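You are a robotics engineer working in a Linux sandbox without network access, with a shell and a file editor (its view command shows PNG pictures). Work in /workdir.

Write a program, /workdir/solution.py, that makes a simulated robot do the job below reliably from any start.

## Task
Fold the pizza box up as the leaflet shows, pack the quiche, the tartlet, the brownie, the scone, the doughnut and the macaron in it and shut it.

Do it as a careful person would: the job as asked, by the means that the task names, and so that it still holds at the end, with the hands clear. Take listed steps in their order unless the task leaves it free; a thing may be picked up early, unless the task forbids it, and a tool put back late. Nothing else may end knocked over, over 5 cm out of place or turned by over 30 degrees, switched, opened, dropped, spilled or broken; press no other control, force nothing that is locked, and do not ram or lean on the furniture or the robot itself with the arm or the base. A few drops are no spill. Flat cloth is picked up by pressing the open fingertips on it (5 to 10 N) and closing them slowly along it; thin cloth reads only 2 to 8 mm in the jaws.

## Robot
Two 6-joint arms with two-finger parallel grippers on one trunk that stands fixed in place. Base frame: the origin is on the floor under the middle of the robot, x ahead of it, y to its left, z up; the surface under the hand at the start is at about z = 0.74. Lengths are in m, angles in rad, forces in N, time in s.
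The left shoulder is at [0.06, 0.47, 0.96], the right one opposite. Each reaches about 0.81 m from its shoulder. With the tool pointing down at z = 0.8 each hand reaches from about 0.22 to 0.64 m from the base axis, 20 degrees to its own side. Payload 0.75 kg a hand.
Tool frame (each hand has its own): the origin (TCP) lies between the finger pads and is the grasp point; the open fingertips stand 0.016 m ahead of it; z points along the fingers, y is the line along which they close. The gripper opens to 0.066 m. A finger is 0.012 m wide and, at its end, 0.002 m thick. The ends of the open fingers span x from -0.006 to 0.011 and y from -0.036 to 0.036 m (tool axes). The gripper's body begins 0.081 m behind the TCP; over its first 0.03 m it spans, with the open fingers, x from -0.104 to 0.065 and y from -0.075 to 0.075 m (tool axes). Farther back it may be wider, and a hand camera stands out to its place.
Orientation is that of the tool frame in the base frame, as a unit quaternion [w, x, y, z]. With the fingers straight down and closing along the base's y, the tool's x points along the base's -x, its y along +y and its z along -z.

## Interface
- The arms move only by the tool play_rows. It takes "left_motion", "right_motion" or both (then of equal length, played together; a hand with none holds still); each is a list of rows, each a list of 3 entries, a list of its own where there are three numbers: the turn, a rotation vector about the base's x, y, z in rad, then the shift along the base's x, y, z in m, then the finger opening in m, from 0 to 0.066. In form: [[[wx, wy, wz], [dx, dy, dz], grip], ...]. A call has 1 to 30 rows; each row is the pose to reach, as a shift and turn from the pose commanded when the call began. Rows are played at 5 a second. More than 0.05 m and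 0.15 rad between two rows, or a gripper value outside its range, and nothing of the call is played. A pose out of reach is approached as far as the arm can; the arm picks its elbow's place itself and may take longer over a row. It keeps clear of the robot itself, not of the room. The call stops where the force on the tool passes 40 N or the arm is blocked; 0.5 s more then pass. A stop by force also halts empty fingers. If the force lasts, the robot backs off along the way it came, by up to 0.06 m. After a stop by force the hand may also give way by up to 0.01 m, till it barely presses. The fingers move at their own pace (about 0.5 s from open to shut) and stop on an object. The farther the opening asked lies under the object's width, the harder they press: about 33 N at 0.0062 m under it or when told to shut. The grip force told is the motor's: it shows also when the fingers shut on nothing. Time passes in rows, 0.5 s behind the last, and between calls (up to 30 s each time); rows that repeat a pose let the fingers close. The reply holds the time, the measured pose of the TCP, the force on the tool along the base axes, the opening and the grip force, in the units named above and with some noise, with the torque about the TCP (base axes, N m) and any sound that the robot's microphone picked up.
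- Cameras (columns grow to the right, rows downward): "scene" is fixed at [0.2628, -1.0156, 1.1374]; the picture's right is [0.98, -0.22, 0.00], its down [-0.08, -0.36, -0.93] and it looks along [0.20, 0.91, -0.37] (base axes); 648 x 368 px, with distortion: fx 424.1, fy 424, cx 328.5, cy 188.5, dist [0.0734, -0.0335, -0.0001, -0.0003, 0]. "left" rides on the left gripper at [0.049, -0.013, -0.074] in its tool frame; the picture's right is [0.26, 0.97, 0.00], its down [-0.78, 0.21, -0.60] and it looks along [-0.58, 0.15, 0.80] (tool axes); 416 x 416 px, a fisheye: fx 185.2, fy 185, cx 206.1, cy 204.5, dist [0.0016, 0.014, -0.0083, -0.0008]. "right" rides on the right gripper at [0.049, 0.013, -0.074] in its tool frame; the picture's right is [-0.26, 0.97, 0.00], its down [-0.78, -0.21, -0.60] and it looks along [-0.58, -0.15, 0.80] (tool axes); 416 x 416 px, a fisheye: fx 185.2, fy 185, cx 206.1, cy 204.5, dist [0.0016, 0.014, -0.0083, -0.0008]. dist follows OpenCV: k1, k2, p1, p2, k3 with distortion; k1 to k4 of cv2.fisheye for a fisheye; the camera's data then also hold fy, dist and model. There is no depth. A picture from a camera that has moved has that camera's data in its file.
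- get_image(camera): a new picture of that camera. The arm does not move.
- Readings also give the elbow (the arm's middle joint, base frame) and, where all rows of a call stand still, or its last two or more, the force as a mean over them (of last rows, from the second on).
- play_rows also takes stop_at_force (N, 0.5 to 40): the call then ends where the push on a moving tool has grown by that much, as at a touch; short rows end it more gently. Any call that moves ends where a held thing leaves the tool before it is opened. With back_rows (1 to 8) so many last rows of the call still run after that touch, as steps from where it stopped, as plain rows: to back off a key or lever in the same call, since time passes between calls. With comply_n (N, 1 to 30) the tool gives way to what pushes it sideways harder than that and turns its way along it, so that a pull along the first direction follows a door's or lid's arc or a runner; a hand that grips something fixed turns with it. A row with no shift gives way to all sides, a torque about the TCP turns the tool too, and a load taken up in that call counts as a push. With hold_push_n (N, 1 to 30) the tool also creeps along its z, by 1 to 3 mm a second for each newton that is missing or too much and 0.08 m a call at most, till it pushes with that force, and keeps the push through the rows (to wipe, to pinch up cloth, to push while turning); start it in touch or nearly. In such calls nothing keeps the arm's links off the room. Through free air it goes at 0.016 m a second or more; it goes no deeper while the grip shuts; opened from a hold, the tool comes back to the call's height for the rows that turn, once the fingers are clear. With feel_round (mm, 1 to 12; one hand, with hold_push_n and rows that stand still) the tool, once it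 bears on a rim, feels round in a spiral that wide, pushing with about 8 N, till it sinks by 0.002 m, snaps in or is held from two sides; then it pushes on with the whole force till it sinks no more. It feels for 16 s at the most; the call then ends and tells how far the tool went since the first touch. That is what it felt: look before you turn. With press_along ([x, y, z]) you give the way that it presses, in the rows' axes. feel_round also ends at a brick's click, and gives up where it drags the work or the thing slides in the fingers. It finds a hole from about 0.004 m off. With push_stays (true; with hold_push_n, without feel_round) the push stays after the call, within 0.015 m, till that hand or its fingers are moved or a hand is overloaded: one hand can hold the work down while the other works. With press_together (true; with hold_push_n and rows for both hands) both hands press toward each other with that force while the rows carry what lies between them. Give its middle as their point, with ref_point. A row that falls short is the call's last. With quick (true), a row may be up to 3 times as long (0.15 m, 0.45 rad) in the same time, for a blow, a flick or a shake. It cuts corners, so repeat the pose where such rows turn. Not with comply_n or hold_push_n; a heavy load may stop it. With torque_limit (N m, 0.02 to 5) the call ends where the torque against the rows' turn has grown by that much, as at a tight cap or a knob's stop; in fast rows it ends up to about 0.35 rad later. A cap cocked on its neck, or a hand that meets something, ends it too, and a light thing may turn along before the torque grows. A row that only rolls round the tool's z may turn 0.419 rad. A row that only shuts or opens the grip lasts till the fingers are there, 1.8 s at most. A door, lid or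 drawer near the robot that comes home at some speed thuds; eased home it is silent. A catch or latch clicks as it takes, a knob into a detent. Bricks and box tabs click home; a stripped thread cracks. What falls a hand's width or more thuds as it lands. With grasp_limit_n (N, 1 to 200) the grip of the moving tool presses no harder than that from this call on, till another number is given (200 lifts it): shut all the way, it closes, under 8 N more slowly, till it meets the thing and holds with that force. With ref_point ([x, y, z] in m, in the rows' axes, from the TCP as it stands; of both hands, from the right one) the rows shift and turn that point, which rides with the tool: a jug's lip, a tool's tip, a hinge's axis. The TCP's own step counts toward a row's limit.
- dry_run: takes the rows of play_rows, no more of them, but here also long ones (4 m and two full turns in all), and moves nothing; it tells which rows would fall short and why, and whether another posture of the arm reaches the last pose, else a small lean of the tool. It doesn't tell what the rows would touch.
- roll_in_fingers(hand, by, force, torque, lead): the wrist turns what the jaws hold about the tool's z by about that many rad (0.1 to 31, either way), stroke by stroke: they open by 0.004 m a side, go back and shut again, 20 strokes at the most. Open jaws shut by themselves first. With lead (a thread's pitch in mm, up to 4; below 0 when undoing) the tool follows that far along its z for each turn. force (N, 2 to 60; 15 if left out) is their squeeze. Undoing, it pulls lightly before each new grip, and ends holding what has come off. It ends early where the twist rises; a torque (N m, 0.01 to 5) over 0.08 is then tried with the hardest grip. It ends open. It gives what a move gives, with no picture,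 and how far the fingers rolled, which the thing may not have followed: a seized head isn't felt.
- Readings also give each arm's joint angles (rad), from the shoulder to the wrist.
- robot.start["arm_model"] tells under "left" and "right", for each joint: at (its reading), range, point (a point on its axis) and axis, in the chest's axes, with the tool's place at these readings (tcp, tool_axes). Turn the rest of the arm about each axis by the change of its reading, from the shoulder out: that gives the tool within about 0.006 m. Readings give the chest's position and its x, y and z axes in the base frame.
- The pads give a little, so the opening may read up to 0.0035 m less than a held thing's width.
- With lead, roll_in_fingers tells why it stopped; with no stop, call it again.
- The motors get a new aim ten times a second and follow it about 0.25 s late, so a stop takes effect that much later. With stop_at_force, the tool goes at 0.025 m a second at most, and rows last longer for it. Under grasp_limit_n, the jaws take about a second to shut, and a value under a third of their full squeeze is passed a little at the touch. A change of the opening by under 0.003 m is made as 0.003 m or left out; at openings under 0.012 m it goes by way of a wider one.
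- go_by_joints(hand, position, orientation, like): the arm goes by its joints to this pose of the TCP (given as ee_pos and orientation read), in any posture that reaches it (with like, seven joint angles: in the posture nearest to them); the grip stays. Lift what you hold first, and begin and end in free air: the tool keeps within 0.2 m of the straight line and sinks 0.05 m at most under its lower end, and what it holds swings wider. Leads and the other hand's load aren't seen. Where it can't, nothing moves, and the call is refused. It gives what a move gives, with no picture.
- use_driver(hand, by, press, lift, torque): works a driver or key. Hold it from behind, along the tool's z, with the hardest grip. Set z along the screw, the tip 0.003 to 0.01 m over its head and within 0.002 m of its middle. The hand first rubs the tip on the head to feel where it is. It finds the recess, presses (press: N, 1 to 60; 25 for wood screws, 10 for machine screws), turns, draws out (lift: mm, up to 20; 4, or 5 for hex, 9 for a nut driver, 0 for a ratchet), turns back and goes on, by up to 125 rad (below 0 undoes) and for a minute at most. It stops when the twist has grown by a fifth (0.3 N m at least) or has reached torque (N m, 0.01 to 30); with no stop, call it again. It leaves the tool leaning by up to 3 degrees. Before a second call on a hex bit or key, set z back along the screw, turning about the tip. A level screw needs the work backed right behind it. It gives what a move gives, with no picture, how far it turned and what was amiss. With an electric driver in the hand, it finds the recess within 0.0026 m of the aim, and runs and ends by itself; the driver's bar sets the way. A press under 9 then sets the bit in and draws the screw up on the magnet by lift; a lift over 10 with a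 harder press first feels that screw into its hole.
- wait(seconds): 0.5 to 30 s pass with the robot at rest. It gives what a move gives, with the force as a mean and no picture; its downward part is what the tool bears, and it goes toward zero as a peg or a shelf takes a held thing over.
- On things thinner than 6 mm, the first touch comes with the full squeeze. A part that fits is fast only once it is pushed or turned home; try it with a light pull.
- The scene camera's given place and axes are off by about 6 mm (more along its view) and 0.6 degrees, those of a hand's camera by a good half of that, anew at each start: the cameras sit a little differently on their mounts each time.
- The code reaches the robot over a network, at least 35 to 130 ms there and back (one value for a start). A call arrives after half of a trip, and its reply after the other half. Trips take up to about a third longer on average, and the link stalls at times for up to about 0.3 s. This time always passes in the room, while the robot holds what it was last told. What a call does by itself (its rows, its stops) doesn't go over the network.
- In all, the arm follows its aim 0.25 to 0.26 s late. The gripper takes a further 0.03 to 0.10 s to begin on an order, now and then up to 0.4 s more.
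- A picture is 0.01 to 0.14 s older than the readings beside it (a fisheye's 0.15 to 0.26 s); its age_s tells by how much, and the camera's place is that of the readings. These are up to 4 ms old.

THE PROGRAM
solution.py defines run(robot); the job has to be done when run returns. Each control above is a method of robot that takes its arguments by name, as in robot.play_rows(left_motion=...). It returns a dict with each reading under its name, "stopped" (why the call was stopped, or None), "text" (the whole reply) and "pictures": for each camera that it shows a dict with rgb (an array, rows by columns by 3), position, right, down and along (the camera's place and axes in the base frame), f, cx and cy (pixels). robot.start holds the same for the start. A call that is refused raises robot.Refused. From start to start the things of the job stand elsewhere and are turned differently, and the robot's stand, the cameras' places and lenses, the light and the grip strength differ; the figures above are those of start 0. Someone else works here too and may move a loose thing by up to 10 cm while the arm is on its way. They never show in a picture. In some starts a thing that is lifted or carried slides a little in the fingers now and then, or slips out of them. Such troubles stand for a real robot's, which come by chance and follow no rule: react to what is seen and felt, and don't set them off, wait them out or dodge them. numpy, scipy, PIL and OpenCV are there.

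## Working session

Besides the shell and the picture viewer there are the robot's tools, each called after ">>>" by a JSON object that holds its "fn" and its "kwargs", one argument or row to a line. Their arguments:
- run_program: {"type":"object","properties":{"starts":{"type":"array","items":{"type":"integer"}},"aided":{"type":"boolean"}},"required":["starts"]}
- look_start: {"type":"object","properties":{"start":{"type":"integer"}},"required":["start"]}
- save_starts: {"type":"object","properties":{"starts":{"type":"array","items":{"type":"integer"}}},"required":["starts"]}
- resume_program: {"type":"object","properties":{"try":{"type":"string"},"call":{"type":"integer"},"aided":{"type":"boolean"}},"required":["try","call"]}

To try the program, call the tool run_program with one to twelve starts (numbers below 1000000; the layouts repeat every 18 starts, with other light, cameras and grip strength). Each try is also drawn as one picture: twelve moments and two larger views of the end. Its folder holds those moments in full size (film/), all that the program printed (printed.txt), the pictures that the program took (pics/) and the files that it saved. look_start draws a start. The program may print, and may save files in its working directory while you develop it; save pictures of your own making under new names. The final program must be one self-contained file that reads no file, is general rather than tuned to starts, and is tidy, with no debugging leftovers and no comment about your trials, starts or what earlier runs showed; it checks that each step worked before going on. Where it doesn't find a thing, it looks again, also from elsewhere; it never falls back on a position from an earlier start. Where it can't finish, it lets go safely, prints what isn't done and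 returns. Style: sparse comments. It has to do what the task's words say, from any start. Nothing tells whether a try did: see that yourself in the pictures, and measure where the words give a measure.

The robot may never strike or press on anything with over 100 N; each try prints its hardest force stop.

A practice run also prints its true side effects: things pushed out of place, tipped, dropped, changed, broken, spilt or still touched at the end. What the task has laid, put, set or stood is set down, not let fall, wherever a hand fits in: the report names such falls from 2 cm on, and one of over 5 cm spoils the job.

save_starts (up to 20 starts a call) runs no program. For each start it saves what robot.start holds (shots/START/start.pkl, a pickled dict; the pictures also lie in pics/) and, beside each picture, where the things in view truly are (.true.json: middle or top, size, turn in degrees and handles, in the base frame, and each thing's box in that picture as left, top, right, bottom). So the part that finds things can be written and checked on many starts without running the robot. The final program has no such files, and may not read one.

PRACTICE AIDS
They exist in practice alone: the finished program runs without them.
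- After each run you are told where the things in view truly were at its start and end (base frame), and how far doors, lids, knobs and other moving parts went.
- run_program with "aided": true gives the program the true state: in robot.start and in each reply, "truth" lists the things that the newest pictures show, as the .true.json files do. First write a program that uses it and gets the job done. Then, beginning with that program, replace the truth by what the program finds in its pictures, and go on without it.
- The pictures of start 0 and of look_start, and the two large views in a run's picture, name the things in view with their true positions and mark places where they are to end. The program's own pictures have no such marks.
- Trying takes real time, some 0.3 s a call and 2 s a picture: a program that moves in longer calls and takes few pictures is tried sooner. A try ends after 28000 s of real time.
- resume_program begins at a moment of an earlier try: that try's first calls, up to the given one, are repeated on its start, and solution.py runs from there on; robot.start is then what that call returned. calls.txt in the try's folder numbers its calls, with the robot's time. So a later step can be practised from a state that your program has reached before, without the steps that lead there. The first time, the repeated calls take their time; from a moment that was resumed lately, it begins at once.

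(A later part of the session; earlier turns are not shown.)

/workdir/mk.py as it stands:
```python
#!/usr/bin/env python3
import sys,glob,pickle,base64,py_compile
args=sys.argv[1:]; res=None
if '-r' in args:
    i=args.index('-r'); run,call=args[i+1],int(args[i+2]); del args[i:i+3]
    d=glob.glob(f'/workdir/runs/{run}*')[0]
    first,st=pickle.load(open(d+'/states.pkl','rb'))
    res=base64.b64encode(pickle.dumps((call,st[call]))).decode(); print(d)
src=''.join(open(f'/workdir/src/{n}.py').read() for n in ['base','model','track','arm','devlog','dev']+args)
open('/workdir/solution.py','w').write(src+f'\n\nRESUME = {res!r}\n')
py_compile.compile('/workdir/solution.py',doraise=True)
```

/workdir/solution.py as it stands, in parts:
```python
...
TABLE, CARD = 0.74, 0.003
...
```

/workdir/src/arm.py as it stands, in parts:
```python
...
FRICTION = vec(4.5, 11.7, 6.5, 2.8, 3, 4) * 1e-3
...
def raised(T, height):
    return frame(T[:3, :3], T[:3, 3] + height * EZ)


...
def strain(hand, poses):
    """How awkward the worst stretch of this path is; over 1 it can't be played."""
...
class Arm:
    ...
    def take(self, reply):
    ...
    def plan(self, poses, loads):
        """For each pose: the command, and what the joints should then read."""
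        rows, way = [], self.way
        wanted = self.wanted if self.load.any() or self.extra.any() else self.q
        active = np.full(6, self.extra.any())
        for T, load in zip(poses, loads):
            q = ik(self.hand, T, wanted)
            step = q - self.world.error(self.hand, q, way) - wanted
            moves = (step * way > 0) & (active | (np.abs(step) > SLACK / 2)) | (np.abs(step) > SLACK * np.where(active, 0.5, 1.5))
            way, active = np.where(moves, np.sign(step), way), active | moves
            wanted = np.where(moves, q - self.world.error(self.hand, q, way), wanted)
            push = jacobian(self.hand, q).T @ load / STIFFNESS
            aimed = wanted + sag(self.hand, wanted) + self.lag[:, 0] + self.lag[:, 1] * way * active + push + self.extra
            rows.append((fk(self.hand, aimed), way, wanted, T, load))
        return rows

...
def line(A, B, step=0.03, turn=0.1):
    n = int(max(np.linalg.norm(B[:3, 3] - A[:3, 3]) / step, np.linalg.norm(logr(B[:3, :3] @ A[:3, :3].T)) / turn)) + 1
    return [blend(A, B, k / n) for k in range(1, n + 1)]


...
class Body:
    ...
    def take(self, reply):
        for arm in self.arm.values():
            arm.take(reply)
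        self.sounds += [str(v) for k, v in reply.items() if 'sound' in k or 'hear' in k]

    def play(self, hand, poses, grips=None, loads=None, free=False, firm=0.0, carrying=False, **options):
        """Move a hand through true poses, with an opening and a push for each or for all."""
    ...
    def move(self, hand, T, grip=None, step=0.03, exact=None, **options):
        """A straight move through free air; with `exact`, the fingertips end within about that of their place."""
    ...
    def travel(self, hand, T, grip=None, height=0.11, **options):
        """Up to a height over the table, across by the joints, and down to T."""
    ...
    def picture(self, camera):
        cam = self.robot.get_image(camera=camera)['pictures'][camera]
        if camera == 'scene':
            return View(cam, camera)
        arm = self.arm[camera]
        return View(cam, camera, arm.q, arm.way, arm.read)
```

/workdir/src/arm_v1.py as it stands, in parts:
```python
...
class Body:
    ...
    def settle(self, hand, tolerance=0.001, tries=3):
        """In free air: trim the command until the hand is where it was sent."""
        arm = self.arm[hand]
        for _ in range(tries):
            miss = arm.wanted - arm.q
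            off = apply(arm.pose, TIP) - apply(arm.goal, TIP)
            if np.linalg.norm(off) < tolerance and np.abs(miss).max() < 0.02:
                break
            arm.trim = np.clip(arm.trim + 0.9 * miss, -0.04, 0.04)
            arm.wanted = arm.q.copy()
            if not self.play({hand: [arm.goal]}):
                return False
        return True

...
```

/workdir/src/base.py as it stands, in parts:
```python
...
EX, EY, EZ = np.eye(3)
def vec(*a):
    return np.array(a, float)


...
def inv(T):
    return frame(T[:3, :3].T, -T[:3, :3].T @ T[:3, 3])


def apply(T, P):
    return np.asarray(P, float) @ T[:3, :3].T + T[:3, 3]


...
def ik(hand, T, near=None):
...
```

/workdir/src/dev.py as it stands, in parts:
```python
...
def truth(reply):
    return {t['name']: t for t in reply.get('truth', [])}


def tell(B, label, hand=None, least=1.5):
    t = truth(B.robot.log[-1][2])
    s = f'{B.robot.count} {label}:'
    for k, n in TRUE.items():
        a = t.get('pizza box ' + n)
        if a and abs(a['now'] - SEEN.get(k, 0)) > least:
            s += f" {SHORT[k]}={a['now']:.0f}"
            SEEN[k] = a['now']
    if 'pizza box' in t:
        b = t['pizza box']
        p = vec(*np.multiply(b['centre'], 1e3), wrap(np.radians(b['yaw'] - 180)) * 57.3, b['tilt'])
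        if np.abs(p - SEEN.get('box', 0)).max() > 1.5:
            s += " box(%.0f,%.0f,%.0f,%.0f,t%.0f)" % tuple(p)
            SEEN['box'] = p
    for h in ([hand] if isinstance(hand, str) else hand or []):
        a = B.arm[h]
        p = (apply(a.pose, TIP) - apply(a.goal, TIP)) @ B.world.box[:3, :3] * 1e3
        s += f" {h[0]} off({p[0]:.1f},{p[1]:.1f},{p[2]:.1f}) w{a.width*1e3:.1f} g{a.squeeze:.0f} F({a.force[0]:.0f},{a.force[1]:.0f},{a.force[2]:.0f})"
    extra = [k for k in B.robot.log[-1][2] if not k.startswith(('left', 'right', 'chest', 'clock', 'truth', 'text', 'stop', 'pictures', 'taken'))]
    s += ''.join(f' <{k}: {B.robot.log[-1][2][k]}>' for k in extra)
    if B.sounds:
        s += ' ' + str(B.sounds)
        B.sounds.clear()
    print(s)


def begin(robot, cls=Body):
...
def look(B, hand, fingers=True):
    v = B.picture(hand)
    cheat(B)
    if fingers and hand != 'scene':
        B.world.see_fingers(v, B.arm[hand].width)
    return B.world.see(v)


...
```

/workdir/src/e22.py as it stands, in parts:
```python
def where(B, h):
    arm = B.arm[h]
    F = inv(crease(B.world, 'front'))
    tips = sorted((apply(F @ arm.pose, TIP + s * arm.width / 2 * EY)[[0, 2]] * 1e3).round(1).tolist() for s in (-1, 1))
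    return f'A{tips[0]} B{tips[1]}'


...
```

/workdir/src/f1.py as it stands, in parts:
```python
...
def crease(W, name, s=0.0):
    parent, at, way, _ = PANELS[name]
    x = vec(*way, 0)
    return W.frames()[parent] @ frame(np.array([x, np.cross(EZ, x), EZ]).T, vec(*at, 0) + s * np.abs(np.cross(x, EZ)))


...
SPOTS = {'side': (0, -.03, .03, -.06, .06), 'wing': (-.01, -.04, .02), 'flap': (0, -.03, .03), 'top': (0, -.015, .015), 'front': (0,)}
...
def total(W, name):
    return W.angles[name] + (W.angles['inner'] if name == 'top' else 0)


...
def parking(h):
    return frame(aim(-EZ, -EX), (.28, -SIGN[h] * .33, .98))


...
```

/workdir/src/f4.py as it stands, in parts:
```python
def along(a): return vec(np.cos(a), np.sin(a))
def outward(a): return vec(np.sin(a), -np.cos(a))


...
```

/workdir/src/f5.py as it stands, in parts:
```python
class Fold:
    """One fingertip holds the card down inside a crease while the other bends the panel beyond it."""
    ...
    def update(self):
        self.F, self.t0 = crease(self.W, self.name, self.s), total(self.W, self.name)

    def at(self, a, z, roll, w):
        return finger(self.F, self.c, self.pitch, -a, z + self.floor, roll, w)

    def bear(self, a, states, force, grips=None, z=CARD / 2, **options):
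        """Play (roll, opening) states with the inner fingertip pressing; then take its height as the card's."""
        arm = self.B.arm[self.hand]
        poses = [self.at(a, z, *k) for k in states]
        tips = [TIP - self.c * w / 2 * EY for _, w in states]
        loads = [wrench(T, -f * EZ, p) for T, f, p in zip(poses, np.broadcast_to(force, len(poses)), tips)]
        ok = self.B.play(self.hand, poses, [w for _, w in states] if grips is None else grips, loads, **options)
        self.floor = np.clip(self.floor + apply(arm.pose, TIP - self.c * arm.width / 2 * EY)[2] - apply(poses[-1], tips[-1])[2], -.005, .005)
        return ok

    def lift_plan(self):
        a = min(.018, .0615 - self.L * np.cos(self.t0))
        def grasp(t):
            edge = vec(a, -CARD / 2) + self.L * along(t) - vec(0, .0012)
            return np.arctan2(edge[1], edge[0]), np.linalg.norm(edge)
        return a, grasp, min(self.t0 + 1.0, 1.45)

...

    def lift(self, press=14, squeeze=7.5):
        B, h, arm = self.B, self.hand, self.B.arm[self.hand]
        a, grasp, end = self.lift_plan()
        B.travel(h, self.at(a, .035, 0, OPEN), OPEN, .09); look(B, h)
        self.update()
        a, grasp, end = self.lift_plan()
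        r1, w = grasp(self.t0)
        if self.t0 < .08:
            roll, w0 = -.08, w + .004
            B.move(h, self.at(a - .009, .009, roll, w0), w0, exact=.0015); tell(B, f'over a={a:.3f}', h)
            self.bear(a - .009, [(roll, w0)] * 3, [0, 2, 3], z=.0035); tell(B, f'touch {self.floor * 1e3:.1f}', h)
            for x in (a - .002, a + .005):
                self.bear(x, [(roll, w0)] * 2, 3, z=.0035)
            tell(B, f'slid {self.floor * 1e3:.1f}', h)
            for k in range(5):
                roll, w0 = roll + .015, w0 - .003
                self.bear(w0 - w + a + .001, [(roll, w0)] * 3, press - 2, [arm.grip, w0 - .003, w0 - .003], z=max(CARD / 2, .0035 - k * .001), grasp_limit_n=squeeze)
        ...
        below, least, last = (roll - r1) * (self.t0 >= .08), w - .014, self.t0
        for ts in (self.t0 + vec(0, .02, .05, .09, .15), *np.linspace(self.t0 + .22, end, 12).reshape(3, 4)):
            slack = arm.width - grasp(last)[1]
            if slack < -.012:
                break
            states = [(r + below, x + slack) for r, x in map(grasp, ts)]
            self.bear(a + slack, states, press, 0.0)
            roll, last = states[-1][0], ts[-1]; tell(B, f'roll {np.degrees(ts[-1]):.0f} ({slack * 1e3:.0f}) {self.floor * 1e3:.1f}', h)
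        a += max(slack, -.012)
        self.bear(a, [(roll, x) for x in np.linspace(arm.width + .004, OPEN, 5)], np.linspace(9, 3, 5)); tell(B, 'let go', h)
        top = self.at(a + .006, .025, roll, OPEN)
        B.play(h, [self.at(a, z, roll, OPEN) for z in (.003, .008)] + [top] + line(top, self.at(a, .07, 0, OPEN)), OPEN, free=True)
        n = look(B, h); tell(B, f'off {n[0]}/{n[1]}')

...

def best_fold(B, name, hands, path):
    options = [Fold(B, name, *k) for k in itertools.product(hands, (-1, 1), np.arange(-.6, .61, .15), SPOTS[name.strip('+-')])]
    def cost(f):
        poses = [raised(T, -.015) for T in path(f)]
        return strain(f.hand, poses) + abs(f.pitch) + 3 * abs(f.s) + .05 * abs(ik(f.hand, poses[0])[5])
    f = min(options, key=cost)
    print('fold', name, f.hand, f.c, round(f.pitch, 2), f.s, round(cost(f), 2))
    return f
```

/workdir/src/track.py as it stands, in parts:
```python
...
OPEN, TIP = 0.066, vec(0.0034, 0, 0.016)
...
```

```bash
cd /workdir && grep -v -e over -e 'let go' -e touch runs/039*/printed.txt | head -75 | sed 's/ r off//; s/ box([^)]*)/ B/' | cut -c1-100 | awk 'NR<=24 || NR>=50'
```

```text
fold wing+ right -1 -0.45 0.02 0.91
298 slid 0.4:(3.1,0.1,0.3) w66.0 g0 F(7,1,1)
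299 close (w61) -1.0: B(0.7,0.2,-1.1) w58.6 g3 F(4,0,4)
300 close (w58) -0.5:(-0.2,0.3,0.7) w56.6 g5 F(1,0,7)
301 roll 9 (-3) 0.4: w+=8(-1.4,0.1,0.7) w56.5 g6 F(1,1,11)
302 roll 25 (-3) 0.5: w+=0(-5.3,0.0,-1.7) w42.8 g0 F(-1,0,10)
305 off 85/89:
fold wing+ right -1 -0.45 0.02 0.91
311 slid -0.9:(2.2,0.3,-0.4) w66.0 g1 F(5,2,0)
312 close (w61) -2.0:(1.4,0.3,-0.8) w60.1 g4 F(5,1,5)
313 roll 9 (0) -0.8: w+=9(-0.1,-0.1,1.3) w59.2 g7 F(3,0,10)
314 roll 25 (-0) -0.4: w+=0(-5.5,0.2,-1.7) w43.3 g1 F(-2,0,9)
317 off 82/87:
fold wing+ right -1 -0.45 0.02 0.95
323 slid -0.9:(2.5,-1.7,0.2) w66.0 g0 F(6,1,1)
324 close (w61) -2.2:(1.2,-1.2,-1.0) w59.5 g4 F(4,0,5)
325 roll 9 (-0) -0.8: w+=9(-0.2,-1.6,1.3) w58.6 g6 F(2,1,12)
326 roll 25 (-1) -0.4: w+=0(-4.6,-1.6,-1.4) w45.2 g0 F(-1,-0,11)
329 off 84/90:
fold wing+ right -1 -0.45 -0.01 0.98
335 slid 0.1:(1.5,-0.0,0.2) w66.0 g0 F(6,1,0)
336 close (w61) -1.6:(0.8,0.2,-1.3) w60.0 g4 F(4,1,5)
337 close (w58) -1.0:(-0.6,0.1,0.6) w59.8 g7 F(3,1,12)
338 roll 9 (-0) 0.0: w+=9(-0.7,0.1,1.0) w59.3 g7 F(3,1,11)
383 close (w52) 0.1:(-2.0,-0.3,-1.4) w48.4 g0 F(0,0,1)
384 close (w49) 1.4:(1.0,0.0,1.2) w47.3 g5 F(-3,1,16)
387 off 153/182:
fold wing- right 1 0.3 -0.01 0.44
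395 slid 0.5:(-9.1,2.0,-0.7) w66.0 g0 F(-11,2,12)
396 close (w61) -0.7:(-8.0,1.9,-0.7) w64.8 g6 F(-11,3,22)
397 roll 9 (5) 1.3: w-=8(-2.9,1.9,2.0) w54.2 g6 F(-6,-1,21)
398 roll 25 (-5) 1.5: w-=0(2.7,1.6,-1.1) w43.5 g0 F(1,1,9)
401 off 144/182:
fold flap right -1 0.0 0 0.15
408 slid 2.2:(1.7,-9.0,2.5) w66.0 g0 F(-1,-5,15)
409 close (w61) -1.8:(-2.4,-1.8,-3.9) w58.4 g0 F(3,-1,1)
410 close (w58) 0.7:(-2.6,-0.8,2.5) w57.0 g6 F(-4,-1,22)
411 roll 9 (-3) -0.6: flap=8(-4.2,0.5,-1.5) w56.5 g6 F(-0,-1,8)
412 roll 25 (-3) 0.6: flap=25(-3.5,0.7,1.3) w55.2 g7 F(-7,-1,22)
413 roll 41 (-2) 0.6: flap=41(-4.0,0.5,0.1) w53.0 g6 F(-7,-0,19)
414 roll 57 (-2) 0.9: flap=55(-4.0,-1.2,0.1) w48.3 g5 F(-7,-2,19)
417 off 50/50:
fold flap right -1 0.0 0 0.12
423 close (w58) 0.6: B(0.7,-1.4,-0.2) w57.5 g6 F(0,-1,16)
424 roll 33 (-0) 0.7: flap=33(2.6,-0.7,-0.0) w56.4 g6 F(0,-1,13)
425 roll 49 (-0) 1.3: flap=51(2.2,-0.9,0.3) w52.2 g4 F(1,-2,12)
426 roll 65 (-1) 1.4: flap=57 B(0.3,-4.6,-1.5) w43.3 g4 F(2,-3,9)
427 roll 81 (-7) 1.2: flap=61 B(-0.7,-2.9,-0.4) w38.4 g6 F(-1,-1,14)
430 off 47/48:
fold flap right -1 0.0 -0.03 0.17
```

```bash
cd /workdir && python3 - <<'E'
s=open('src/f5.py').read()
old=s[s.index("        if self.t0 < .08:\n            roll, w0 = -.08"):s.index("        a += max(slack")]
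new='''        flat = self.t0 < .08
        roll, w0 = -.07 if flat else max(-.03, r1 - .1), min(OPEN, w + .006)
        B.move(h, self.at(a, .009, roll, w0), w0, exact=.0015); tell(B, f'over a={a:.3f}', h)
        self.bear(a, [(roll, w0)] * 3, [1, 4, 6], z=.002); tell(B, f'touch {self.floor * 1e3:.1f}', h)
        for rolls in (np.linspace(roll, -.02, 8).reshape(2, 4) if flat else [[roll] * 4]):
            self.bear(a, [(r, (w + arm.width) / 2) for r in rolls], press, 0.0, grasp_limit_n=6); tell(B, f'close (w{w * 1e3:.0f}) {self.floor * 1e3:.1f}', h)
        roll = rolls[-1]
        below, last = (roll - r1) * (not flat), self.t0
        for ts, limit in ((self.t0 + vec(0, 0, .02, .06, .14, .26, .38, .5), squeeze), (np.linspace(self.t0 + .6, end, 4), squeeze - 2)):
            slack = arm.width - grasp(last)[1]
            if slack < -.011:
                break
            states = [(r + below, x + slack) for r, x in map(grasp, ts)]
            self.bear(a + slack, states, press, 0.0, grasp_limit_n=limit)
            roll, last = states[-1][0], ts[-1]; tell(B, f'roll {np.degrees(ts[-1]):.0f} ({slack * 1e3:.0f}) {self.floor * 1e3:.1f}', h)
'''
s=s.replace(old,new).replace("def lift(self, press=14, squeeze=7.5)","def lift(self, press=18, squeeze=11)")
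s=s.replace("        return ok\n","        arm.wanted = arm.q\n        return ok\n")
s=s.replace("a = min(.018, .0615 - self.L * np.cos(self.t0))","a = min(.018, .0605 - self.L * np.cos(self.t0))")
open('src/f5.py','w').write(s)
s=open('src/arm.py').read()
s=s.replace("self.lag[:, 1] * way * active + push + self.extra","self.lag[:, 1] * np.where(active, way, np.clip(2 * push / FRICTION, -0.7, 0.7)) + push + self.extra")
open('src/arm.py','w').write(s)
s=open('src/dev.py').read()
s=s.replace('''s += f" {h[0]} off({p[0]:.1f},{p[1]:.1f},{p[2]:.1f}) w{a.width*1e3:.1f} g{a.squeeze:.0f} F({a.force[0]:.0f},{a.force[1]:.0f},{a.force[2]:.0f})"''','''s += f" {h[0]}({p[0]:.0f},{p[1]:.0f},{p[2]:.0f}) w{a.width*1e3:.0f} g{a.squeeze:.0f} F({a.force[0]:.0f},{a.force[1]:.0f},{a.force[2]:.0f})"''')
s=s.replace("'pictures', 'taken'))]","'pictures', 'taken', 'heard'))]").replace("max() > 1.5:","max() > 2.5:")
open('src/dev.py','w').write(s)
E
./mk.py f1 f2 f3 f4 f5 e24 -r 038 289
```

```text
/workdir/runs/038_start15
```

>>> {"fn": "resume_program", "kwargs": {
  "try": "038_start15",
  "call": 289,
  "aided": true
}}

```text
start 15: the program ran to its end; ended at 594 s after 144 calls; force stops 0; side effects: none; picture: runs/040_start15/film.png
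truly, at the start (base frame, m): pizza box middle [0.385, -0.156, 0.741], turned -178.0 degrees; quiche middle [0.52, 0.246, 0.759], turned 143.0 degrees; pizza box inside top [0.385, -0.158, 0.743], turned -178.0 degrees; tartlet middle [0.454, 0.294, 0.759], turned 143.0 degrees; brownie middle [0.471, 0.18, 0.76], turned 143.0 degrees; scone middle [0.405, 0.229, 0.763], turned 143.0 degrees; doughnut middle [0.422, 0.114, 0.761], turned 143.0 degrees; macaron middle [0.356, 0.163, 0.761], turned 143.0 degrees; pastry board middle [0.438, 0.204, 0.745], turned 143.0 degrees; pizza box right front ear middle [0.26, -0.033, 0.741], turned to -0.0 degrees (shut 90.0, open 0.0); pizza box right side middle [0.263, -0.16, 0.741], turned to 0.0 degrees (shut 90.0, open 0.0); pizza box front wall middle [0.381, -0.03, 0.741], turned to -0.0 degrees (shut 90.0, open 0.0); pizza box inner wall middle [0.379, 0.027, 0.741], turned to 0.0 degrees (shut 90.0, open 0.0); pizza box wall top middle [0.38, -0.001, 0.741], turned to -0.0 degrees (shut 90.0, open 0.0); pizza box right back ear middle [0.267, -0.286, 0.741], turned to 0.0 degrees (shut 90.0, open 0.0); pizza box left front ear middle [0.503, -0.026, 0.741], turned to -0.0 degrees (shut 90.0, open 0.0)
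truly, at the end (base frame, m): pizza box middle [0.443, -0.087, 0.742], turned -176.0 degrees; quiche middle [0.52, 0.246, 0.759], turned 143.0 degrees; pizza box inside top [0.443, -0.089, 0.743], turned -176.0 degrees; tartlet middle [0.454, 0.294, 0.759], turned 143.0 degrees; brownie middle [0.471, 0.18, 0.76], turned 143.0 degrees; scone middle [0.405, 0.229, 0.763], turned 143.0 degrees; doughnut middle [0.422, 0.114, 0.761], turned 143.0 degrees; macaron middle [0.356, 0.163, 0.761], turned 143.0 degrees; pizza box right lid wing middle [0.366, -0.345, 0.761], turned to 78.9 degrees (shut 90.0, open 0.0); pizza box right back ear middle [0.382, -0.191, 0.767], turned to 88.7 degrees (shut 90.0, open 0.0); pizza box lid middle [0.461, -0.335, 0.741], turned to 0.0 degrees (shut 90.0, open 0.0); pastry board middle [0.438, 0.204, 0.745], turned 143.0 degrees; pizza box back wall middle [0.452, -0.214, 0.742], turned to -0.0 degrees (shut 90.0, open 0.0); pizza box lid flap middle [0.47, -0.449, 0.751], turned to 27.9 degrees (shut 90.0, open 0.0); pizza box right side middle [0.346, -0.094, 0.767], turned to 88.7 degrees (shut 90.0, open 0.0); pizza box left back ear middle [0.519, -0.181, 0.767], turned to 89.0 degrees (shut 90.0, open 0.0)
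truly, parts that move: pizza box right front ear turns from 90 (shut) to 0 (open) degrees: -0 at the start, -0 to 89.6 on the way, 89.6 at the end; pizza box right side turns from 90 (shut) to 0 (open) degrees: 0 at the start, 0 to 88.8 on the way, 88.7 at the end; pizza box front wall turns from 90 (shut) to 0 (open) degrees: -0 at the start, -0 to 89.5 on the way, 89.5 at the end; pizza box inner wall turns from 90 (shut) to 0 (open) degrees: 0 at the start, 0 to 98.5 on the way, 98.5 at the end; pizza box wall top turns from 90 (shut) to 0 (open) degrees: -0 at the start, -0 to 80.6 on the way, 80.6 at the end; pizza box right back ear turns from 90 (shut) to 0 (open) degrees: 0 at the start, 0 to 89.4 on the way, 88.7 at the end; pizza box left front ear turns from 90 (shut) to 0 (open) degrees: -0 at the start, -0 to -0 on the way, -0 at the end; pizza box back wall turns from 90 (shut) to 0 (open) degrees: -0.1 at the start, -0.2 to -0 on the way, -0 at the end
 F(3,1,2)
355 off 153/250:
fold wing- right 1 0.0 -0.01 0.66
358 over a=0.018: r(-0,0,-1) w66 g0 F(-2,-0,2)
359 touch 0.4: r(1,0,0) w65 g0 F(-4,-2,14)
360 close (w58) 0.8: r(1,0,0) w62 g6 F(-2,-2,19)
361 roll 54 (4) 1.3: w-=56 r(-1,1,-1) w52 g6 F(-2,0,18)
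362 roll 83 (-1) 1.6: w-=75 r(-6,1,-1) w41 g6 F(-8,1,18)
363 let go: w-=34 box(443,-127,741,3,t0) r(-1,-0,-1) w66 g0 F(3,1,1)
365 off 129/215:
fold wing- right 1 0.0 -0.01 0.53
371 touch a=0.025 1.3: r(0,-0,1) w65 g0 F(-7,-3,17)
372 slide 61 1.8: w-=51 r(-1,1,1) w56 g6 F(-2,-1,16)
373 slide 93 1.6: w-=87 r(-2,1,-0) w42 g0 F(-3,-1,12)
374 slide 126 1.4: w-=120 r(-4,1,-1) w26 g0 F(-7,-1,12)
377 off 134/223: w-=60 box(447,-127,741,3,t0)
fold wing- right 1 0.0 -0.01 0.46
382 touch a=0.038 2.5: r(0,-1,2) w65 g0 F(-3,-2,19)
383 slide 90 1.6: w-=80 r(-3,-0,-1) w47 g0 F(-4,-0,13)
384 slide 127 1.4: w-=119 r(-3,-0,-0) w31 g0 F(-4,-0,12)
385 slide 165 1.9: w-=155 r(-5,0,0) w12 g1 F(-8,-1,12)
388 off 143/255: w-=79 box(453,-126,741,4,t0)
fold flap right -1 0.0 0 0.09
392 over a=0.018: r(0,0,1) w65 g0 F(-1,1,0)
393 touch 2.1: r(1,1,2) w64 g0 F(-5,1,12)
394 close (w60) -0.6: r(-2,-3,-2) w52 g5 F(5,-2,8)
395 close (w60) -0.4: flap=2 r(-2,-6,0) w52 g5 F(3,-3,11)
396 roll 29 (-8) 0.8: flap=24 r(-2,-1,1) w48 g11 F(-4,-0,21)
397 roll 57 (-10) 1.7: flap=43 r(-3,-6,-0) w39 g6 F(-1,-4,17)
398 let go: flap=20 box(452,-118,742,4,t0) r(-0,-0,-1) w66 g0 F(4,1,1)
400 off 48/49:
fold flap right -1 0.0 0 0.15
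403 over a=0.018: r(-0,1,-0) w66 g0 F(1,-0,1)
404 touch 1.6: r(1,-0,2) w66 g0 F(-0,-1,12)
405 close (w58) 2.0: r(2,2,0) w58 g5 F(5,1,16)
406 roll 48 (0) 1.5: flap=37 box(452,-112,742,3,t0) r(-3,-6,-4) w39 g6 F(-0,-3,12)
407 let go: flap=20 box(451,-109,742,3,t0) r(-1,3,-1) w66 g0 F(2,2,0)
409 off 51/51:
fold flap right -1 0.0 0 0.15
412 over a=0.018: r(-0,1,-0) w66 g0 F(-1,-0,0)
413 touch 1.5: r(-0,0,1) w66 g0 F(-2,-1,16)
414 close (w58) 0.8: r(-3,2,-1) w59 g6 F(-7,0,21)
415 roll 48 (0) 1.5: flap=45 r(-1,-3,-1) w46 g4 F(-1,-2,13)
416 roll 77 (-8) 1.5: flap=61 box(452,-106,742,3,t0) r(-1,-6,-0) w38 g8 F(-2,-2,18)
417 let go: flap=28 box(444,-103,742,5,t0) r(-1,-0,-2) w66 g0 F(3,1,-1)
419 off 44/48: box(443,-95,741,5,t0)
fold flap right -1 0.0 -0.03 0.25
423 over a=0.018: r(1,-1,0) w66 g0 F(-0,-1,-0)
424 touch 2.0: r(2,0,2) w65 g0 F(1,-1,14)
425 close (w57) 2.2: r(2,2,-0) w58 g5 F(3,1,18)
426 roll 55 (0) 1.7: flap=44 box(443,-89,742,4,t0) r(-3,-6,-4) w38 g6 F(0,-3,10)
427 let go: flap=28 r(-1,3,-1) w66 g0 F(1,2,0)
429 off 43/46:
```

```bash
cd /workdir && head -c 4200 runs/040*/printed.txt | grep -v -e over -e 'let go'
```

```text
fold wing+ right -1 -0.45 0.02 0.91
296 touch 2.1: r(-1,2,2) w64 g0 F(-8,-1,10)
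297 close (w60) 0.3: r(1,1,-2) w60 g7 F(6,0,9)
298 close (w60) 0.5: w+=3 r(2,1,0) w60 g6 F(6,1,11)
299 roll 29 (0) 0.7: w+=0 r(-7,1,-4) w33 g1 F(-2,-1,5)
302 off 86/88:
fold wing+ right -1 -0.45 0.02 0.92
306 touch 0.5: r(1,0,1) w64 g0 F(-4,-0,9)
307 close (w60) -1.4: r(1,-1,-1) w51 g5 F(6,1,10)
308 close (w60) -1.6: w+=3 r(3,-1,0) w51 g5 F(5,1,10)
309 roll 29 (-8) -0.8: w+=0 box(428,-128,742,1,t0) r(-7,-0,-3) w23 g0 F(-3,0,10)
312 off 79/88:
fold wing+ right -1 -0.45 0.02 0.92
316 touch 0.8: r(0,-1,1) w65 g0 F(-4,-1,8)
317 close (w60) -1.3: r(1,-1,-2) w52 g5 F(6,1,9)
318 close (w60) -1.1: w+=4 r(4,-2,1) w52 g4 F(7,2,11)
319 roll 29 (-8) -0.5: w+=0 r(-7,-1,-3) w26 g0 F(-3,-2,9)
322 off 81/89:
fold wing+ right -1 -0.45 0.02 0.94
326 touch 2.0: r(-0,-0,2) w64 g0 F(-4,0,13)
327 close (w60) -0.1: r(1,-1,-2) w54 g4 F(7,2,9)
328 close (w60) -0.1: w+=3 r(3,-1,0) w54 g4 F(7,2,10)
329 roll 29 (-6) -0.1: w+=0 r(-6,-0,-4) w28 g0 F(-2,-2,11)
332 off 84/89:
fold wing- right 1 0.3 0.02 0.47
338 touch 3.9: r(0,0,4) w66 g0 F(-2,1,25)
339 close (w60) 0.8: r(-4,1,-3) w52 g6 F(-2,2,13)
340 close (w60) 0.4: w-=3 r(-7,1,-0) w52 g5 F(-9,-0,23)
341 roll 29 (-8) 0.8: r(0,1,-1) w40 g0 F(1,1,14)
344 off 152/193:
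fold wing- right 1 0.15 0.02 0.37
348 touch 2.9: r(-1,-1,3) w66 g0 F(-2,-2,22)
349 close (w60) 0.2: r(-4,-1,-2) w52 g4 F(-3,1,15)
350 close (w60) -0.2: w-=5 r(-7,-1,0) w52 g4 F(-9,-2,24)
351 roll 32 (-8) 0.5: w-=31 r(-1,-0,1) w50 g10 F(-4,-1,22)
352 roll 61 (-7) 1.0: w-=55 r(-5,0,1) w44 g7 F(-6,-1,19)
355 off 153/250:
fold wing- right 1 0.0 -0.01 0.66
359 touch 0.4: r(1,0,0) w65 g0 F(-4,-2,14)
360 close (w58) 0.8: r(1,0,0) w62 g6 F(-2,-2,19)
361 roll 54 (4) 1.3: w-=56 r(-1,1,-1) w52 g6 F(-2,0,18)
362 roll 83 (-1) 1.6: w-=75 r(-6,1,-1) w41 g6 F(-8,1,18)
365 off 129/215:
fold wing- right 1 0.0 -0.01 0.53
371 touch a=0.025 1.3: r(0,-0,1) w65 g0 F(-7,-3,17)
372 slide 61 1.8: w-=51 r(-1,1,1) w56 g6 F(-2,-1,16)
373 slide 93 1.6: w-=87 r(-2,1,-0) w42 g0 F(-3,-1,12)
374 slide 126 1.4: w-=120 r(-4,1,-1) w26 g0 F(-7,-1,12)
377 off 134/223: w-=60 box(447,-127,741,3,t0)
fold wing- right 1 0.0 -0.01 0.46
382 touch a=0.038 2.5: r(0,-1,2) w65 g0 F(-3,-2,19)
383 slide 90 1.6: w-=80 r(-3,-0,-1) w47 g0 F(-4,-0,13)
384 slide 127 1.4: w-=119 r(-3,-0,-0) w31 g0 F(-4,-0,12)
385 slide 165 1.9: w-=155 r(-5,0,0) w12 g1 F(-8,-1,12)
388 off 143/255: w-=79 box(453,-126,741,4,t0)
fold flap right -1 0.0 0 0.09
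393 touch 2.1: r(1,1,2) w64 g0 F(-5,1,12)
394 close (w60) -0.6: r(-2,-3,-2) w52 g5 F(5,-2,8)
395 close (w60) -0.4: flap=2 r(-2,-6,0) w52 g5 F(3,-3,11)
396 roll 29 (-8) 0.8: flap=24 r(-2,-1,1) w48 g11 F(-4,-0,21)
397 roll 57 (-10) 1.7: flap=43 r(-3,-6,-0) w39 g6 F(-1,-4,17)
400 off 48/49:
fold flap right -1 0.0 0 0.15
404 touch 1.6: r(1,-0,2) w66 g0 F(-0,-1,12)
405 close (w58) 2.0: r(2,2,0) w58 g5 F(5,1,16)
406 roll 48 (0) 1.5: flap=37 box(452,-112,742,3,t0) r(-3,-6,-4) w39 g6 F(-0,-3,12)
409 off 51/51:
fold flap right -1 0.0 0 0.15
413 touch 1.5: r(-0,0,1) w66 g0 F(-2,-1,16)
414 close (w58) 0.8: r(-3,2,-1) w59 g6 F(-7,0,21)
415 roll 48 (0) 1.5: flap=45 r(-1,-3,-1) w46 g4 F(-1,-2,13)
416 roll 77 (
```

```bash
cd /workdir && python3 - <<'E'
s=open('src/f5.py').read()
old=s[s.index("    def lift_plan"):s.index("def best_fold")]
new='''    def inside(self):
        """How far the inner fingertip is from the crease."""
        arm = self.B.arm[self.hand]
        return -apply(inv(self.F) @ arm.pose, TIP - self.c * arm.width / 2 * EY)[0]

    def plan(self, want):
        """The inner fingertip's distance from the crease, the angle that can be reached, and (roll, opening) by angle."""
        L, t0 = self.L, self.t0
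        a = min(.0605 - L * np.cos(t0), .028 if self.name == 'top' else L + .004)
        top = min(.87, np.arcsin(min(1, .026 / a)))
        def edge(t): return vec(a, -CARD / 2) + L * along(t) + .0015 * outward(t)
        up = edge(t0)[1] + (.0025 if t0 < FLAT else 0)
        def state(t):
            e = edge(min(t, max(t0, 1.25)))
            roll = np.clip(max(np.arctan2(e[1], e[0]) - np.arcsin(min(1, up / np.linalg.norm(e))), .65 * (t - t0 - .6)), -.05, top)
            w = edge(t) @ along(roll) if t - roll < np.pi / 2 else (.0015 + a * np.sin(t)) / np.sin(t - roll)
            return roll, min(OPEN, w + .004 * (self.name == 'top') * min(1, t / 2))
        return a, min(want, top + np.arccos(max(-1, (.003 - a * np.cos(top)) / L))), state

    def path(self, want):
        a, end, state = self.plan(want)
        return [self.at(a, .06, 0, OPEN)] + [self.at(a, 0, *state(t)) for t in np.linspace(self.t0, end, 6)]

    def catch(self, a, w, press):
        """Find the roll at which the outer fingertip skims the table, and shut on the card's edge."""
        B, arm, roll = self.B, self.B.arm[self.hand], -.045
        for _ in range(3):
            w0 = min(OPEN, w + .005)
            B.move(self.hand, self.at(a, .009, roll, w0), w0, exact=.0015)
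            self.bear(a, [(roll, w0)] * 3, [1, 4, 6]); tell(B, f'touch {self.floor * 1e3:.1f}', self.hand)
            self.bear(a, [(roll, x) for x in (w0, w0, w + .002, w, w)], press, [w0] + [w - .009] * 4, grasp_limit_n=6)
            tell(B, f'close {roll:.3f} (w{w * 1e3:.0f}) a{self.inside() * 1e3:.0f}', self.hand)
            if arm.squeeze > 3 and arm.width > w - .005:
                return roll
            roll += .015 if self.inside() < a - .0025 else -.015
            self.bear(a, [(roll, x) for x in np.linspace(arm.width + .003, w0, 3)], [6, 3, 0])
            B.move(self.hand, self.at(a, .03, roll, w0)); look(B, self.hand)
            self.update()

    def bend(self, want, hold=0):
        B, h, arm = self.B, self.hand, self.B.arm[self.hand]
        B.travel(h, self.at(self.plan(want)[0], .035 + .03 * np.sin(self.t0), 0, OPEN), OPEN, .09); look(B, h)
        self.update()
        a, end, state = self.plan(want)
        t0, w = self.t0, state(self.t0)[1]
        press = 18 if t0 < .6 else 13
        if t0 < FLAT:
            roll = self.catch(a, w, press)
            below = 0 if roll is None else roll - state(t0)[0]
        else:
            B.move(h, self.at(a, .008, 0, OPEN), exact=.0015)
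            self.bear(a, [(0, OPEN)] * 3, [1, 4, 6]); tell(B, f'touch a={a:.3f} {self.floor * 1e3:.1f}', h)
            self.bear(a, [(0, x) for x in (OPEN, w + .002, w)], press, [OPEN, w, w - .005], grasp_limit_n=6)
            roll, below = 0, 0
        last = t0
        while roll is not None and last < end - .01 and arm.width > state(last)[1] - .009:
            ts = np.linspace(last, min(end, last + .55), 7)[1:]
            states = [(r + below, x) for r, x in map(state, ts)]
            slip = ts[0] - states[0][0] > .75
            self.bear(a, states, press, [x - (.002 if slip else .008) for _, x in states], grasp_limit_n=8.5 if ts[-1] < 1.6 else 20)
            last = ts[-1]; tell(B, f'bend {np.degrees(last):.0f} r{states[-1][0]:.2f} (w{states[-1][1] * 1e3:.0f}) a{self.inside() * 1e3:.0f}', h)
        if hold:
            B.take(B.robot.wait(seconds=hold)); tell(B, f'held {hold}', h)
        a, roll = self.inside(), max(0, state(last)[0])
        ws = np.linspace(min(OPEN, arm.width + .004), OPEN, 8)
        states = list(zip(np.linspace(roll, roll * (last < 1.6), 8), ws))
        self.bear(a, states, np.linspace(9, 3, 8))
        roll = states[-1][0]
        top = self.at(a + .006 * roll, .025, roll, OPEN)
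        B.play(h, [self.at(a, z, roll, OPEN) for z in (.003, .008)] + [top] + line(top, self.at(a, .07, 0, OPEN)), OPEN, free=True)
        n = look(B, h); tell(B, f'off {n[0]}/{n[1]}')


FLAT = .1


'''
s=s.replace(old,new)
old=s[s.index("def best_fold"):]
new='''def best_fold(B, name, hands, want):
    options = [Fold(B, name, *k) for k in itertools.product(hands, (-1, 1), np.arange(-.6, .61, .15), SPOTS[name.strip('+-')])]
    def cost(f):
        poses = [raised(T, -.015) for T in f.path(want)]
        return strain(f.hand, poses) + abs(f.pitch) * (3 if f.t0 < FLAT else .7) + 3 * abs(f.s) + .05 * abs(ik(f.hand, poses[0])[5])
    f = min(options, key=cost)
    print('fold', name, f.hand, f.c, round(f.pitch, 2), f.s, round(cost(f), 2))
    return f
'''
s=s.replace(old,new)
open('src/f5.py','w').write(s)
E
cat > src/e24.py <<'E'


def job(robot):
    B = begin(robot); W = B.world
    for name in ('wing+', 'wing-', 'flap'):
        for k in range(5):
            t = total(W, name)
            if t > 1.45: break
            want = .8 if t < FLAT else 2.0 if t < .7 else 3.1
            best_fold(B, name, ['right'], want).bend(want)
            if truth(robot.log[-1][2])['pizza box']['centre'][2] > .75: return
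    B.travel('right', parking('right'))
    B.picture('scene')
E
./mk.py f1 f2 f3 f4 f5 e24 -r 038 289
```

```text
/workdir/runs/038_start15
```

>>> {"fn": "resume_program", "kwargs": {
  "try": "038_start15",
  "call": 289,
  "aided": true
}}

```text
start 15: the program ran to its end; ended at 676 s after 177 calls; force stops 0; side effects: none; picture: runs/041_start15/film.png
truly, at the start (base frame, m): pizza box middle [0.385, -0.156, 0.741], turned -178.0 degrees; quiche middle [0.52, 0.246, 0.759], turned 143.0 degrees; pizza box inside top [0.385, -0.158, 0.743], turned -178.0 degrees; tartlet middle [0.454, 0.294, 0.759], turned 143.0 degrees; brownie middle [0.471, 0.18, 0.76], turned 143.0 degrees; scone middle [0.405, 0.229, 0.763], turned 143.0 degrees; doughnut middle [0.422, 0.114, 0.761], turned 143.0 degrees; macaron middle [0.356, 0.163, 0.761], turned 143.0 degrees; pastry board middle [0.438, 0.204, 0.745], turned 143.0 degrees; pizza box right front ear middle [0.26, -0.033, 0.741], turned to -0.0 degrees (shut 90.0, open 0.0); pizza box right side middle [0.263, -0.16, 0.741], turned to 0.0 degrees (shut 90.0, open 0.0); pizza box front wall middle [0.381, -0.03, 0.741], turned to -0.0 degrees (shut 90.0, open 0.0); pizza box inner wall middle [0.379, 0.027, 0.741], turned to 0.0 degrees (shut 90.0, open 0.0); pizza box wall top middle [0.38, -0.001, 0.741], turned to -0.0 degrees (shut 90.0, open 0.0); pizza box right back ear middle [0.267, -0.286, 0.741], turned to 0.0 degrees (shut 90.0, open 0.0); pizza box left front ear middle [0.503, -0.026, 0.741], turned to -0.0 degrees (shut 90.0, open 0.0)
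truly, at the end (base frame, m): pizza box middle [0.435, -0.106, 0.742], turned -178.0 degrees; quiche middle [0.52, 0.246, 0.759], turned 143.0 degrees; pizza box inside top [0.435, -0.108, 0.743], turned -178.0 degrees; tartlet middle [0.454, 0.294, 0.759], turned 143.0 degrees; brownie middle [0.471, 0.18, 0.76], turned 143.0 degrees; scone middle [0.405, 0.229, 0.763], turned 143.0 degrees; doughnut middle [0.422, 0.114, 0.761], turned 143.0 degrees; macaron middle [0.356, 0.163, 0.761], turned 143.0 degrees; pizza box right lid wing middle [0.354, -0.361, 0.761], turned to 95.4 degrees (shut 90.0, open 0.0); pizza box right back ear middle [0.369, -0.207, 0.767], turned to 88.9 degrees (shut 90.0, open 0.0); pizza box lid middle [0.443, -0.354, 0.741], turned to 0.0 degrees (shut 90.0, open 0.0); pizza box lid flap middle [0.447, -0.448, 0.762], turned to 95.5 degrees (shut 90.0, open 0.0); pizza box back wall middle [0.439, -0.233, 0.742], turned to -0.0 degrees (shut 90.0, open 0.0); pizza box right side middle [0.338, -0.109, 0.767], turned to 88.7 degrees (shut 90.0, open 0.0); pastry board middle [0.438, 0.204, 0.745], turned 143.0 degrees; pizza box left back ear middle [0.507, -0.202, 0.767], turned to 89.1 degrees (shut 90.0, open 0.0)
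truly, parts that move: pizza box right front ear turns from 90 (shut) to 0 (open) degrees: -0 at the start, -0 to 89.6 on the way, 89.6 at the end; pizza box right side turns from 90 (shut) to 0 (open) degrees: 0 at the start, 0 to 88.8 on the way, 88.7 at the end; pizza box front wall turns from 90 (shut) to 0 (open) degrees: -0 at the start, -0 to 89.5 on the way, 89.5 at the end; pizza box inner wall turns from 90 (shut) to 0 (open) degrees: 0 at the start, 0 to 98.5 on the way, 98.5 at the end; pizza box wall top turns from 90 (shut) to 0 (open) degrees: -0 at the start, -0 to 80.6 on the way, 80.6 at the end; pizza box right back ear turns from 90 (shut) to 0 (open) degrees: 0 at the start, 0 to 89.4 on the way, 88.9 at the end; pizza box left front ear turns from 90 (shut) to 0 (open) degrees: -0 at the start, -0 to -0 on the way, -0 at the end; pizza box back wall turns from 90 (shut) to 0 (open) degrees: -0.1 at the start, -0.2 to -0 on the way, -0 at the end
1 0.52
382 touch a=0.032 -0.3: r(0,-1,-0) w66 g0 F(1,-0,4)
384 bend 78 r0.20 (w49) a32: w-=77 r(1,-0,-0) w48 g2 F(-2,-1,11)
385 bend 110 r0.33 (w32) a28: w-=100 r(-4,-0,-0) w30 g0 F(-5,-0,13)
386 bend 141 r0.68 (w22) a27: w-=133 r(-3,0,0) w19 g4 F(-4,-0,12)
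387 bend 165 r0.87 (w11) a26: w-=157 box(426,-129,742,2,t0) r(-4,1,-1) w7 g4 F(-4,-1,8)
390 off 118/211: w-=81 box(430,-129,742,3,t0)
fold wing- right 1 0.15 -0.01 0.19
395 touch a=0.046 1.0: r(1,0,1) w66 g0 F(-0,1,11)
397 bend 111 r0.00 (w47) a44: w-=90 r(-1,1,0) w46 g2 F(-4,1,16)
398 bend 142 r0.32 (w36) a43: w-=132 r(-3,1,0) w35 g3 F(-3,-1,14)
399 bend 174 r0.60 (w10) a39: w-=168 r(-7,1,0) w8 g12 F(-6,-1,14)
400 bend 178 r0.60 (w6) a41: box(433,-129,742,3,t0) r(-6,2,0) w8 g18 F(-7,0,16)
403 off 163/313: w-=96
fold flap right -1 0.0 0 0.0
408 touch -0.1: r(1,1,-0) w66 g0 F(-1,1,14)
409 close -0.045 (w61) a18: r(-0,-1,-1) w60 g5 F(5,-1,8)
410 bend 32 r0.34 (w58) a19: flap=31 r(-2,0,0) w57 g7 F(-5,-0,21)
411 bend 46 r0.51 (w56) a19: flap=46 r(-3,0,-0) w54 g6 F(-5,-0,21)
414 off 66/73: flap=18
fold flap right -1 0.0 0 0.0
418 touch a=0.021 0.6: r(-1,0,1) w66 g0 F(-2,-1,14)
420 bend 49 r0.36 (w56) a21: flap=51 r(-2,1,0) w54 g6 F(-3,1,18)
421 bend 81 r0.62 (w46) a17: flap=71 r(-2,-3,1) w45 g6 F(-1,-3,16)
422 bend 112 r0.68 (w29) a14: flap=59 box(435,-115,742,2,t0) r(-1,-10,3) w37 g18 F(-2,-4,21)
423 bend 115 r0.71 (w28) a14: r(-1,-10,3) w37 g18 F(-3,-5,22)
426 off 43/50: flap=33
fold flap right -1 -0.15 0 0.11
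430 touch a=0.025 1.3: r(1,0,1) w66 g0 F(0,-0,12)
432 bend 64 r0.32 (w54) a24: flap=67 r(-2,1,-2) w48 g6 F(-2,-1,16)
433 bend 95 r0.39 (w37) a20: flap=86 r(-2,-5,-0) w35 g0 F(-2,-2,18)
434 bend 115 r0.54 (w27) a21: flap=109 r(-2,-3,-1) w24 g0 F(-2,-2,16)
437 off 66/68: flap=55 box(435,-112,742,2,t0)
fold flap right -1 0.0 0 0.0
442 touch a=0.036 1.6: r(1,-0,2) w65 g0 F(-0,-0,12)
444 bend 86 r0.12 (w45) a32: flap=76 r(-3,-3,-1) w43 g0 F(-6,-2,15)
445 bend 117 r0.33 (w34) a32: flap=101 r(-3,-3,-0) w32 g0 F(-6,-3,18)
446 bend 149 r0.68 (w22) a30: flap=156 r(-3,-2,-2) w11 g1 F(-2,0,7)
449 off 52/57: flap=78 box(435,-108,742,2,t0)
fold flap right -1 0.0 0 0.0
454 touch a=0.046 1.2: r(1,-0,1) w66 g0 F(-1,-1,15)
456 bend 107 r-0.00 (w47) a44: flap=91 r(0,-2,-1) w48 g7 F(-1,-2,12)
457 bend 139 r0.32 (w37) a43: flap=132 r(-0,-2,-0) w35 g1 F(-2,-2,16)
458 bend 170 r0.61 (w13) a40: flap=167 r(-0,-5,-0) w11 g0 F(-1,-2,12)
459 bend 178 r0.61 (w6) a38: flap=172 r(-0,-7,0) w5 g22 F(-2,-3,16)
462 off 45/46: flap=96
```

```bash
cd /workdir && head -c 4300 runs/041*/printed.txt | grep -v -e touch
```

```text
fold wing+ right -1 -0.3 0.02 1.15
297 close -0.045 (w61) a18: r(0,2,-2) w61 g4 F(6,1,10)
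298 bend 32 r0.34 (w58) a18: r(-3,1,-1) w50 g0 F(2,0,12)
299 bend 46 r0.52 (w56) a18: r(-2,1,-1) w49 g0 F(5,1,9)
302 off 80/103:
fold wing+ right -1 -0.3 0.02 1.16
307 close -0.045 (w61) a18: r(0,1,-1) w59 g6 F(4,2,10)
308 bend 32 r0.34 (w58) a17: r(-2,-0,-1) w50 g0 F(3,1,11)
309 bend 46 r0.52 (w56) a17: r(-1,-1,-1) w49 g0 F(5,1,8)
312 off 79/103: box(418,-130,741,0,t0)
fold wing+ right -1 -0.3 0.02 1.16
317 close -0.045 (w61) a17: r(1,-1,-1) w59 g6 F(5,1,10)
318 bend 32 r0.34 (w58) a17: r(-2,-0,-1) w49 g0 F(3,0,11)
319 bend 46 r0.52 (w56) a17: r(-1,-0,-2) w49 g0 F(6,2,8)
322 off 82/105:
fold wing+ right -1 -0.3 0.02 1.17
327 close -0.045 (w61) a16: r(1,-1,-1) w57 g7 F(6,1,10)
328 bend 32 r0.34 (w58) a16: r(-1,-0,-1) w48 g0 F(4,1,10)
331 off 96/117:
fold wing+ right -1 -0.3 0.02 1.17
336 close -0.045 (w61) a16: r(1,-1,-1) w57 g6 F(6,1,11)
337 bend 32 r0.34 (w58) a17: r(-2,-1,-1) w49 g0 F(4,1,10)
340 off 90/113: box(418,-133,742,0,t0)
fold wing- right 1 0.0 0.02 0.85
347 close -0.045 (w61) a13: box(414,-133,742,0,t0) r(-5,0,-1) w58 g6 F(-5,-1,20)
348 bend 32 r0.34 (w58) a13: w-=32 r(-5,0,-0) w56 g7 F(-4,-0,21)
349 bend 46 r0.52 (w56) a13: w-=47 r(-5,0,-0) w53 g6 F(-5,-2,17)
352 off 118/217: w-=18
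fold wing- right 1 0.3 -0.01 0.28
358 bend 50 r0.36 (w56) a23: w-=53 r(1,1,-0) w57 g6 F(0,-0,16)
359 bend 81 r0.62 (w46) a19: w-=75 r(-3,0,1) w48 g7 F(-4,-0,19)
360 bend 113 r0.68 (w28) a14: w-=58 box(422,-130,742,1,t0) r(-10,0,4) w37 g20 F(-10,-0,24)
361 bend 115 r0.70 (w28) a15: r(-10,0,4) w37 g20 F(-11,-1,24)
364 off 123/168: w-=37
fold wing- right 1 0.3 -0.01 0.28
372 bend 68 r0.30 (w53) a24: w-=68 r(-0,1,-0) w47 g4 F(-0,-1,13)
373 bend 99 r0.33 (w33) a18: w-=77 r(-9,1,-0) w33 g2 F(-8,-0,18)
374 bend 115 r0.50 (w27) a19: w-=98 r(-8,0,-0) w24 g0 F(-7,-1,15)
377 off 112/158: w-=48
fold wing- right 1 0.0 -0.01 0.52
384 bend 78 r0.20 (w49) a32: w-=77 r(1,-0,-0) w48 g2 F(-2,-1,11)
385 bend 110 r0.33 (w32) a28: w-=100 r(-4,-0,-0) w30 g0 F(-5,-0,13)
386 bend 141 r0.68 (w22) a27: w-=133 r(-3,0,0) w19 g4 F(-4,-0,12)
387 bend 165 r0.87 (w11) a26: w-=157 box(426,-129,742,2,t0) r(-4,1,-1) w7 g4 F(-4,-1,8)
390 off 118/211: w-=81 box(430,-129,742,3,t0)
fold wing- right 1 0.15 -0.01 0.19
397 bend 111 r0.00 (w47) a44: w-=90 r(-1,1,0) w46 g2 F(-4,1,16)
398 bend 142 r0.32 (w36) a43: w-=132 r(-3,1,0) w35 g3 F(-3,-1,14)
399 bend 174 r0.60 (w10) a39: w-=168 r(-7,1,0) w8 g12 F(-6,-1,14)
400 bend 178 r0.60 (w6) a41: box(433,-129,742,3,t0) r(-6,2,0) w8 g18 F(-7,0,16)
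403 off 163/313: w-=96
fold flap right -1 0.0 0 0.0
409 close -0.045 (w61) a18: r(-0,-1,-1) w60 g5 F(5,-1,8)
410 bend 32 r0.34 (w58) a19: flap=31 r(-2,0,0) w57 g7 F(-5,-0,21)
411 bend 46 r0.51 (w56) a19: flap=46 r(-3,0,-0) w54 g6 F(-5,-0,21)
414 off 66/73: flap=18
fold flap right -1 0.0 0 0.0
420 bend 49 r0.36 (w56) a21: flap=51 r(-2,1,0) w54 g6 F(-3,1,18)
421 bend 81 r0.62 (w46) a17: flap=71 r(-2,-3,1) w45 g6 F(-1,-3,16)
422 bend 112 r0.68 (w29) a14: flap=59 box(435,-115,742,2,t0) r(-1,-10,3) w37 g18 F(-2,-4,21)
423 bend 115 r0.71 (w28) a14: r(-1,-10,3) w37 g18 F(-3,-5,22)
426 off 43/50: flap=33
fold flap right -1 -0.15 0 0.11
432 bend 64 r0.32 (w54) a24: flap=67 r(-2,1,-2) w48 g6 F(-2,-1,16)
433 bend 95 r0.39 (w37) a20: flap=86 r(-2,-5,-0) w35 g0 F(-2,-2,18)
434 bend 115 r0.54 (w27) a21: flap=109 r(-2,-3,-1) w24 g0 F(-2,-2,16)
437 off 66/68: flap=55 box(435,-112,742,2,t0)
fold flap right -1 0.0 0 0.0
444 bend 86 r0.12 (w45) a32: flap=76 r(-3,-3,-1) w43 g0 F(-6,-2,15)
445 bend 117 r0.33 (w34) a32: flap=1
```

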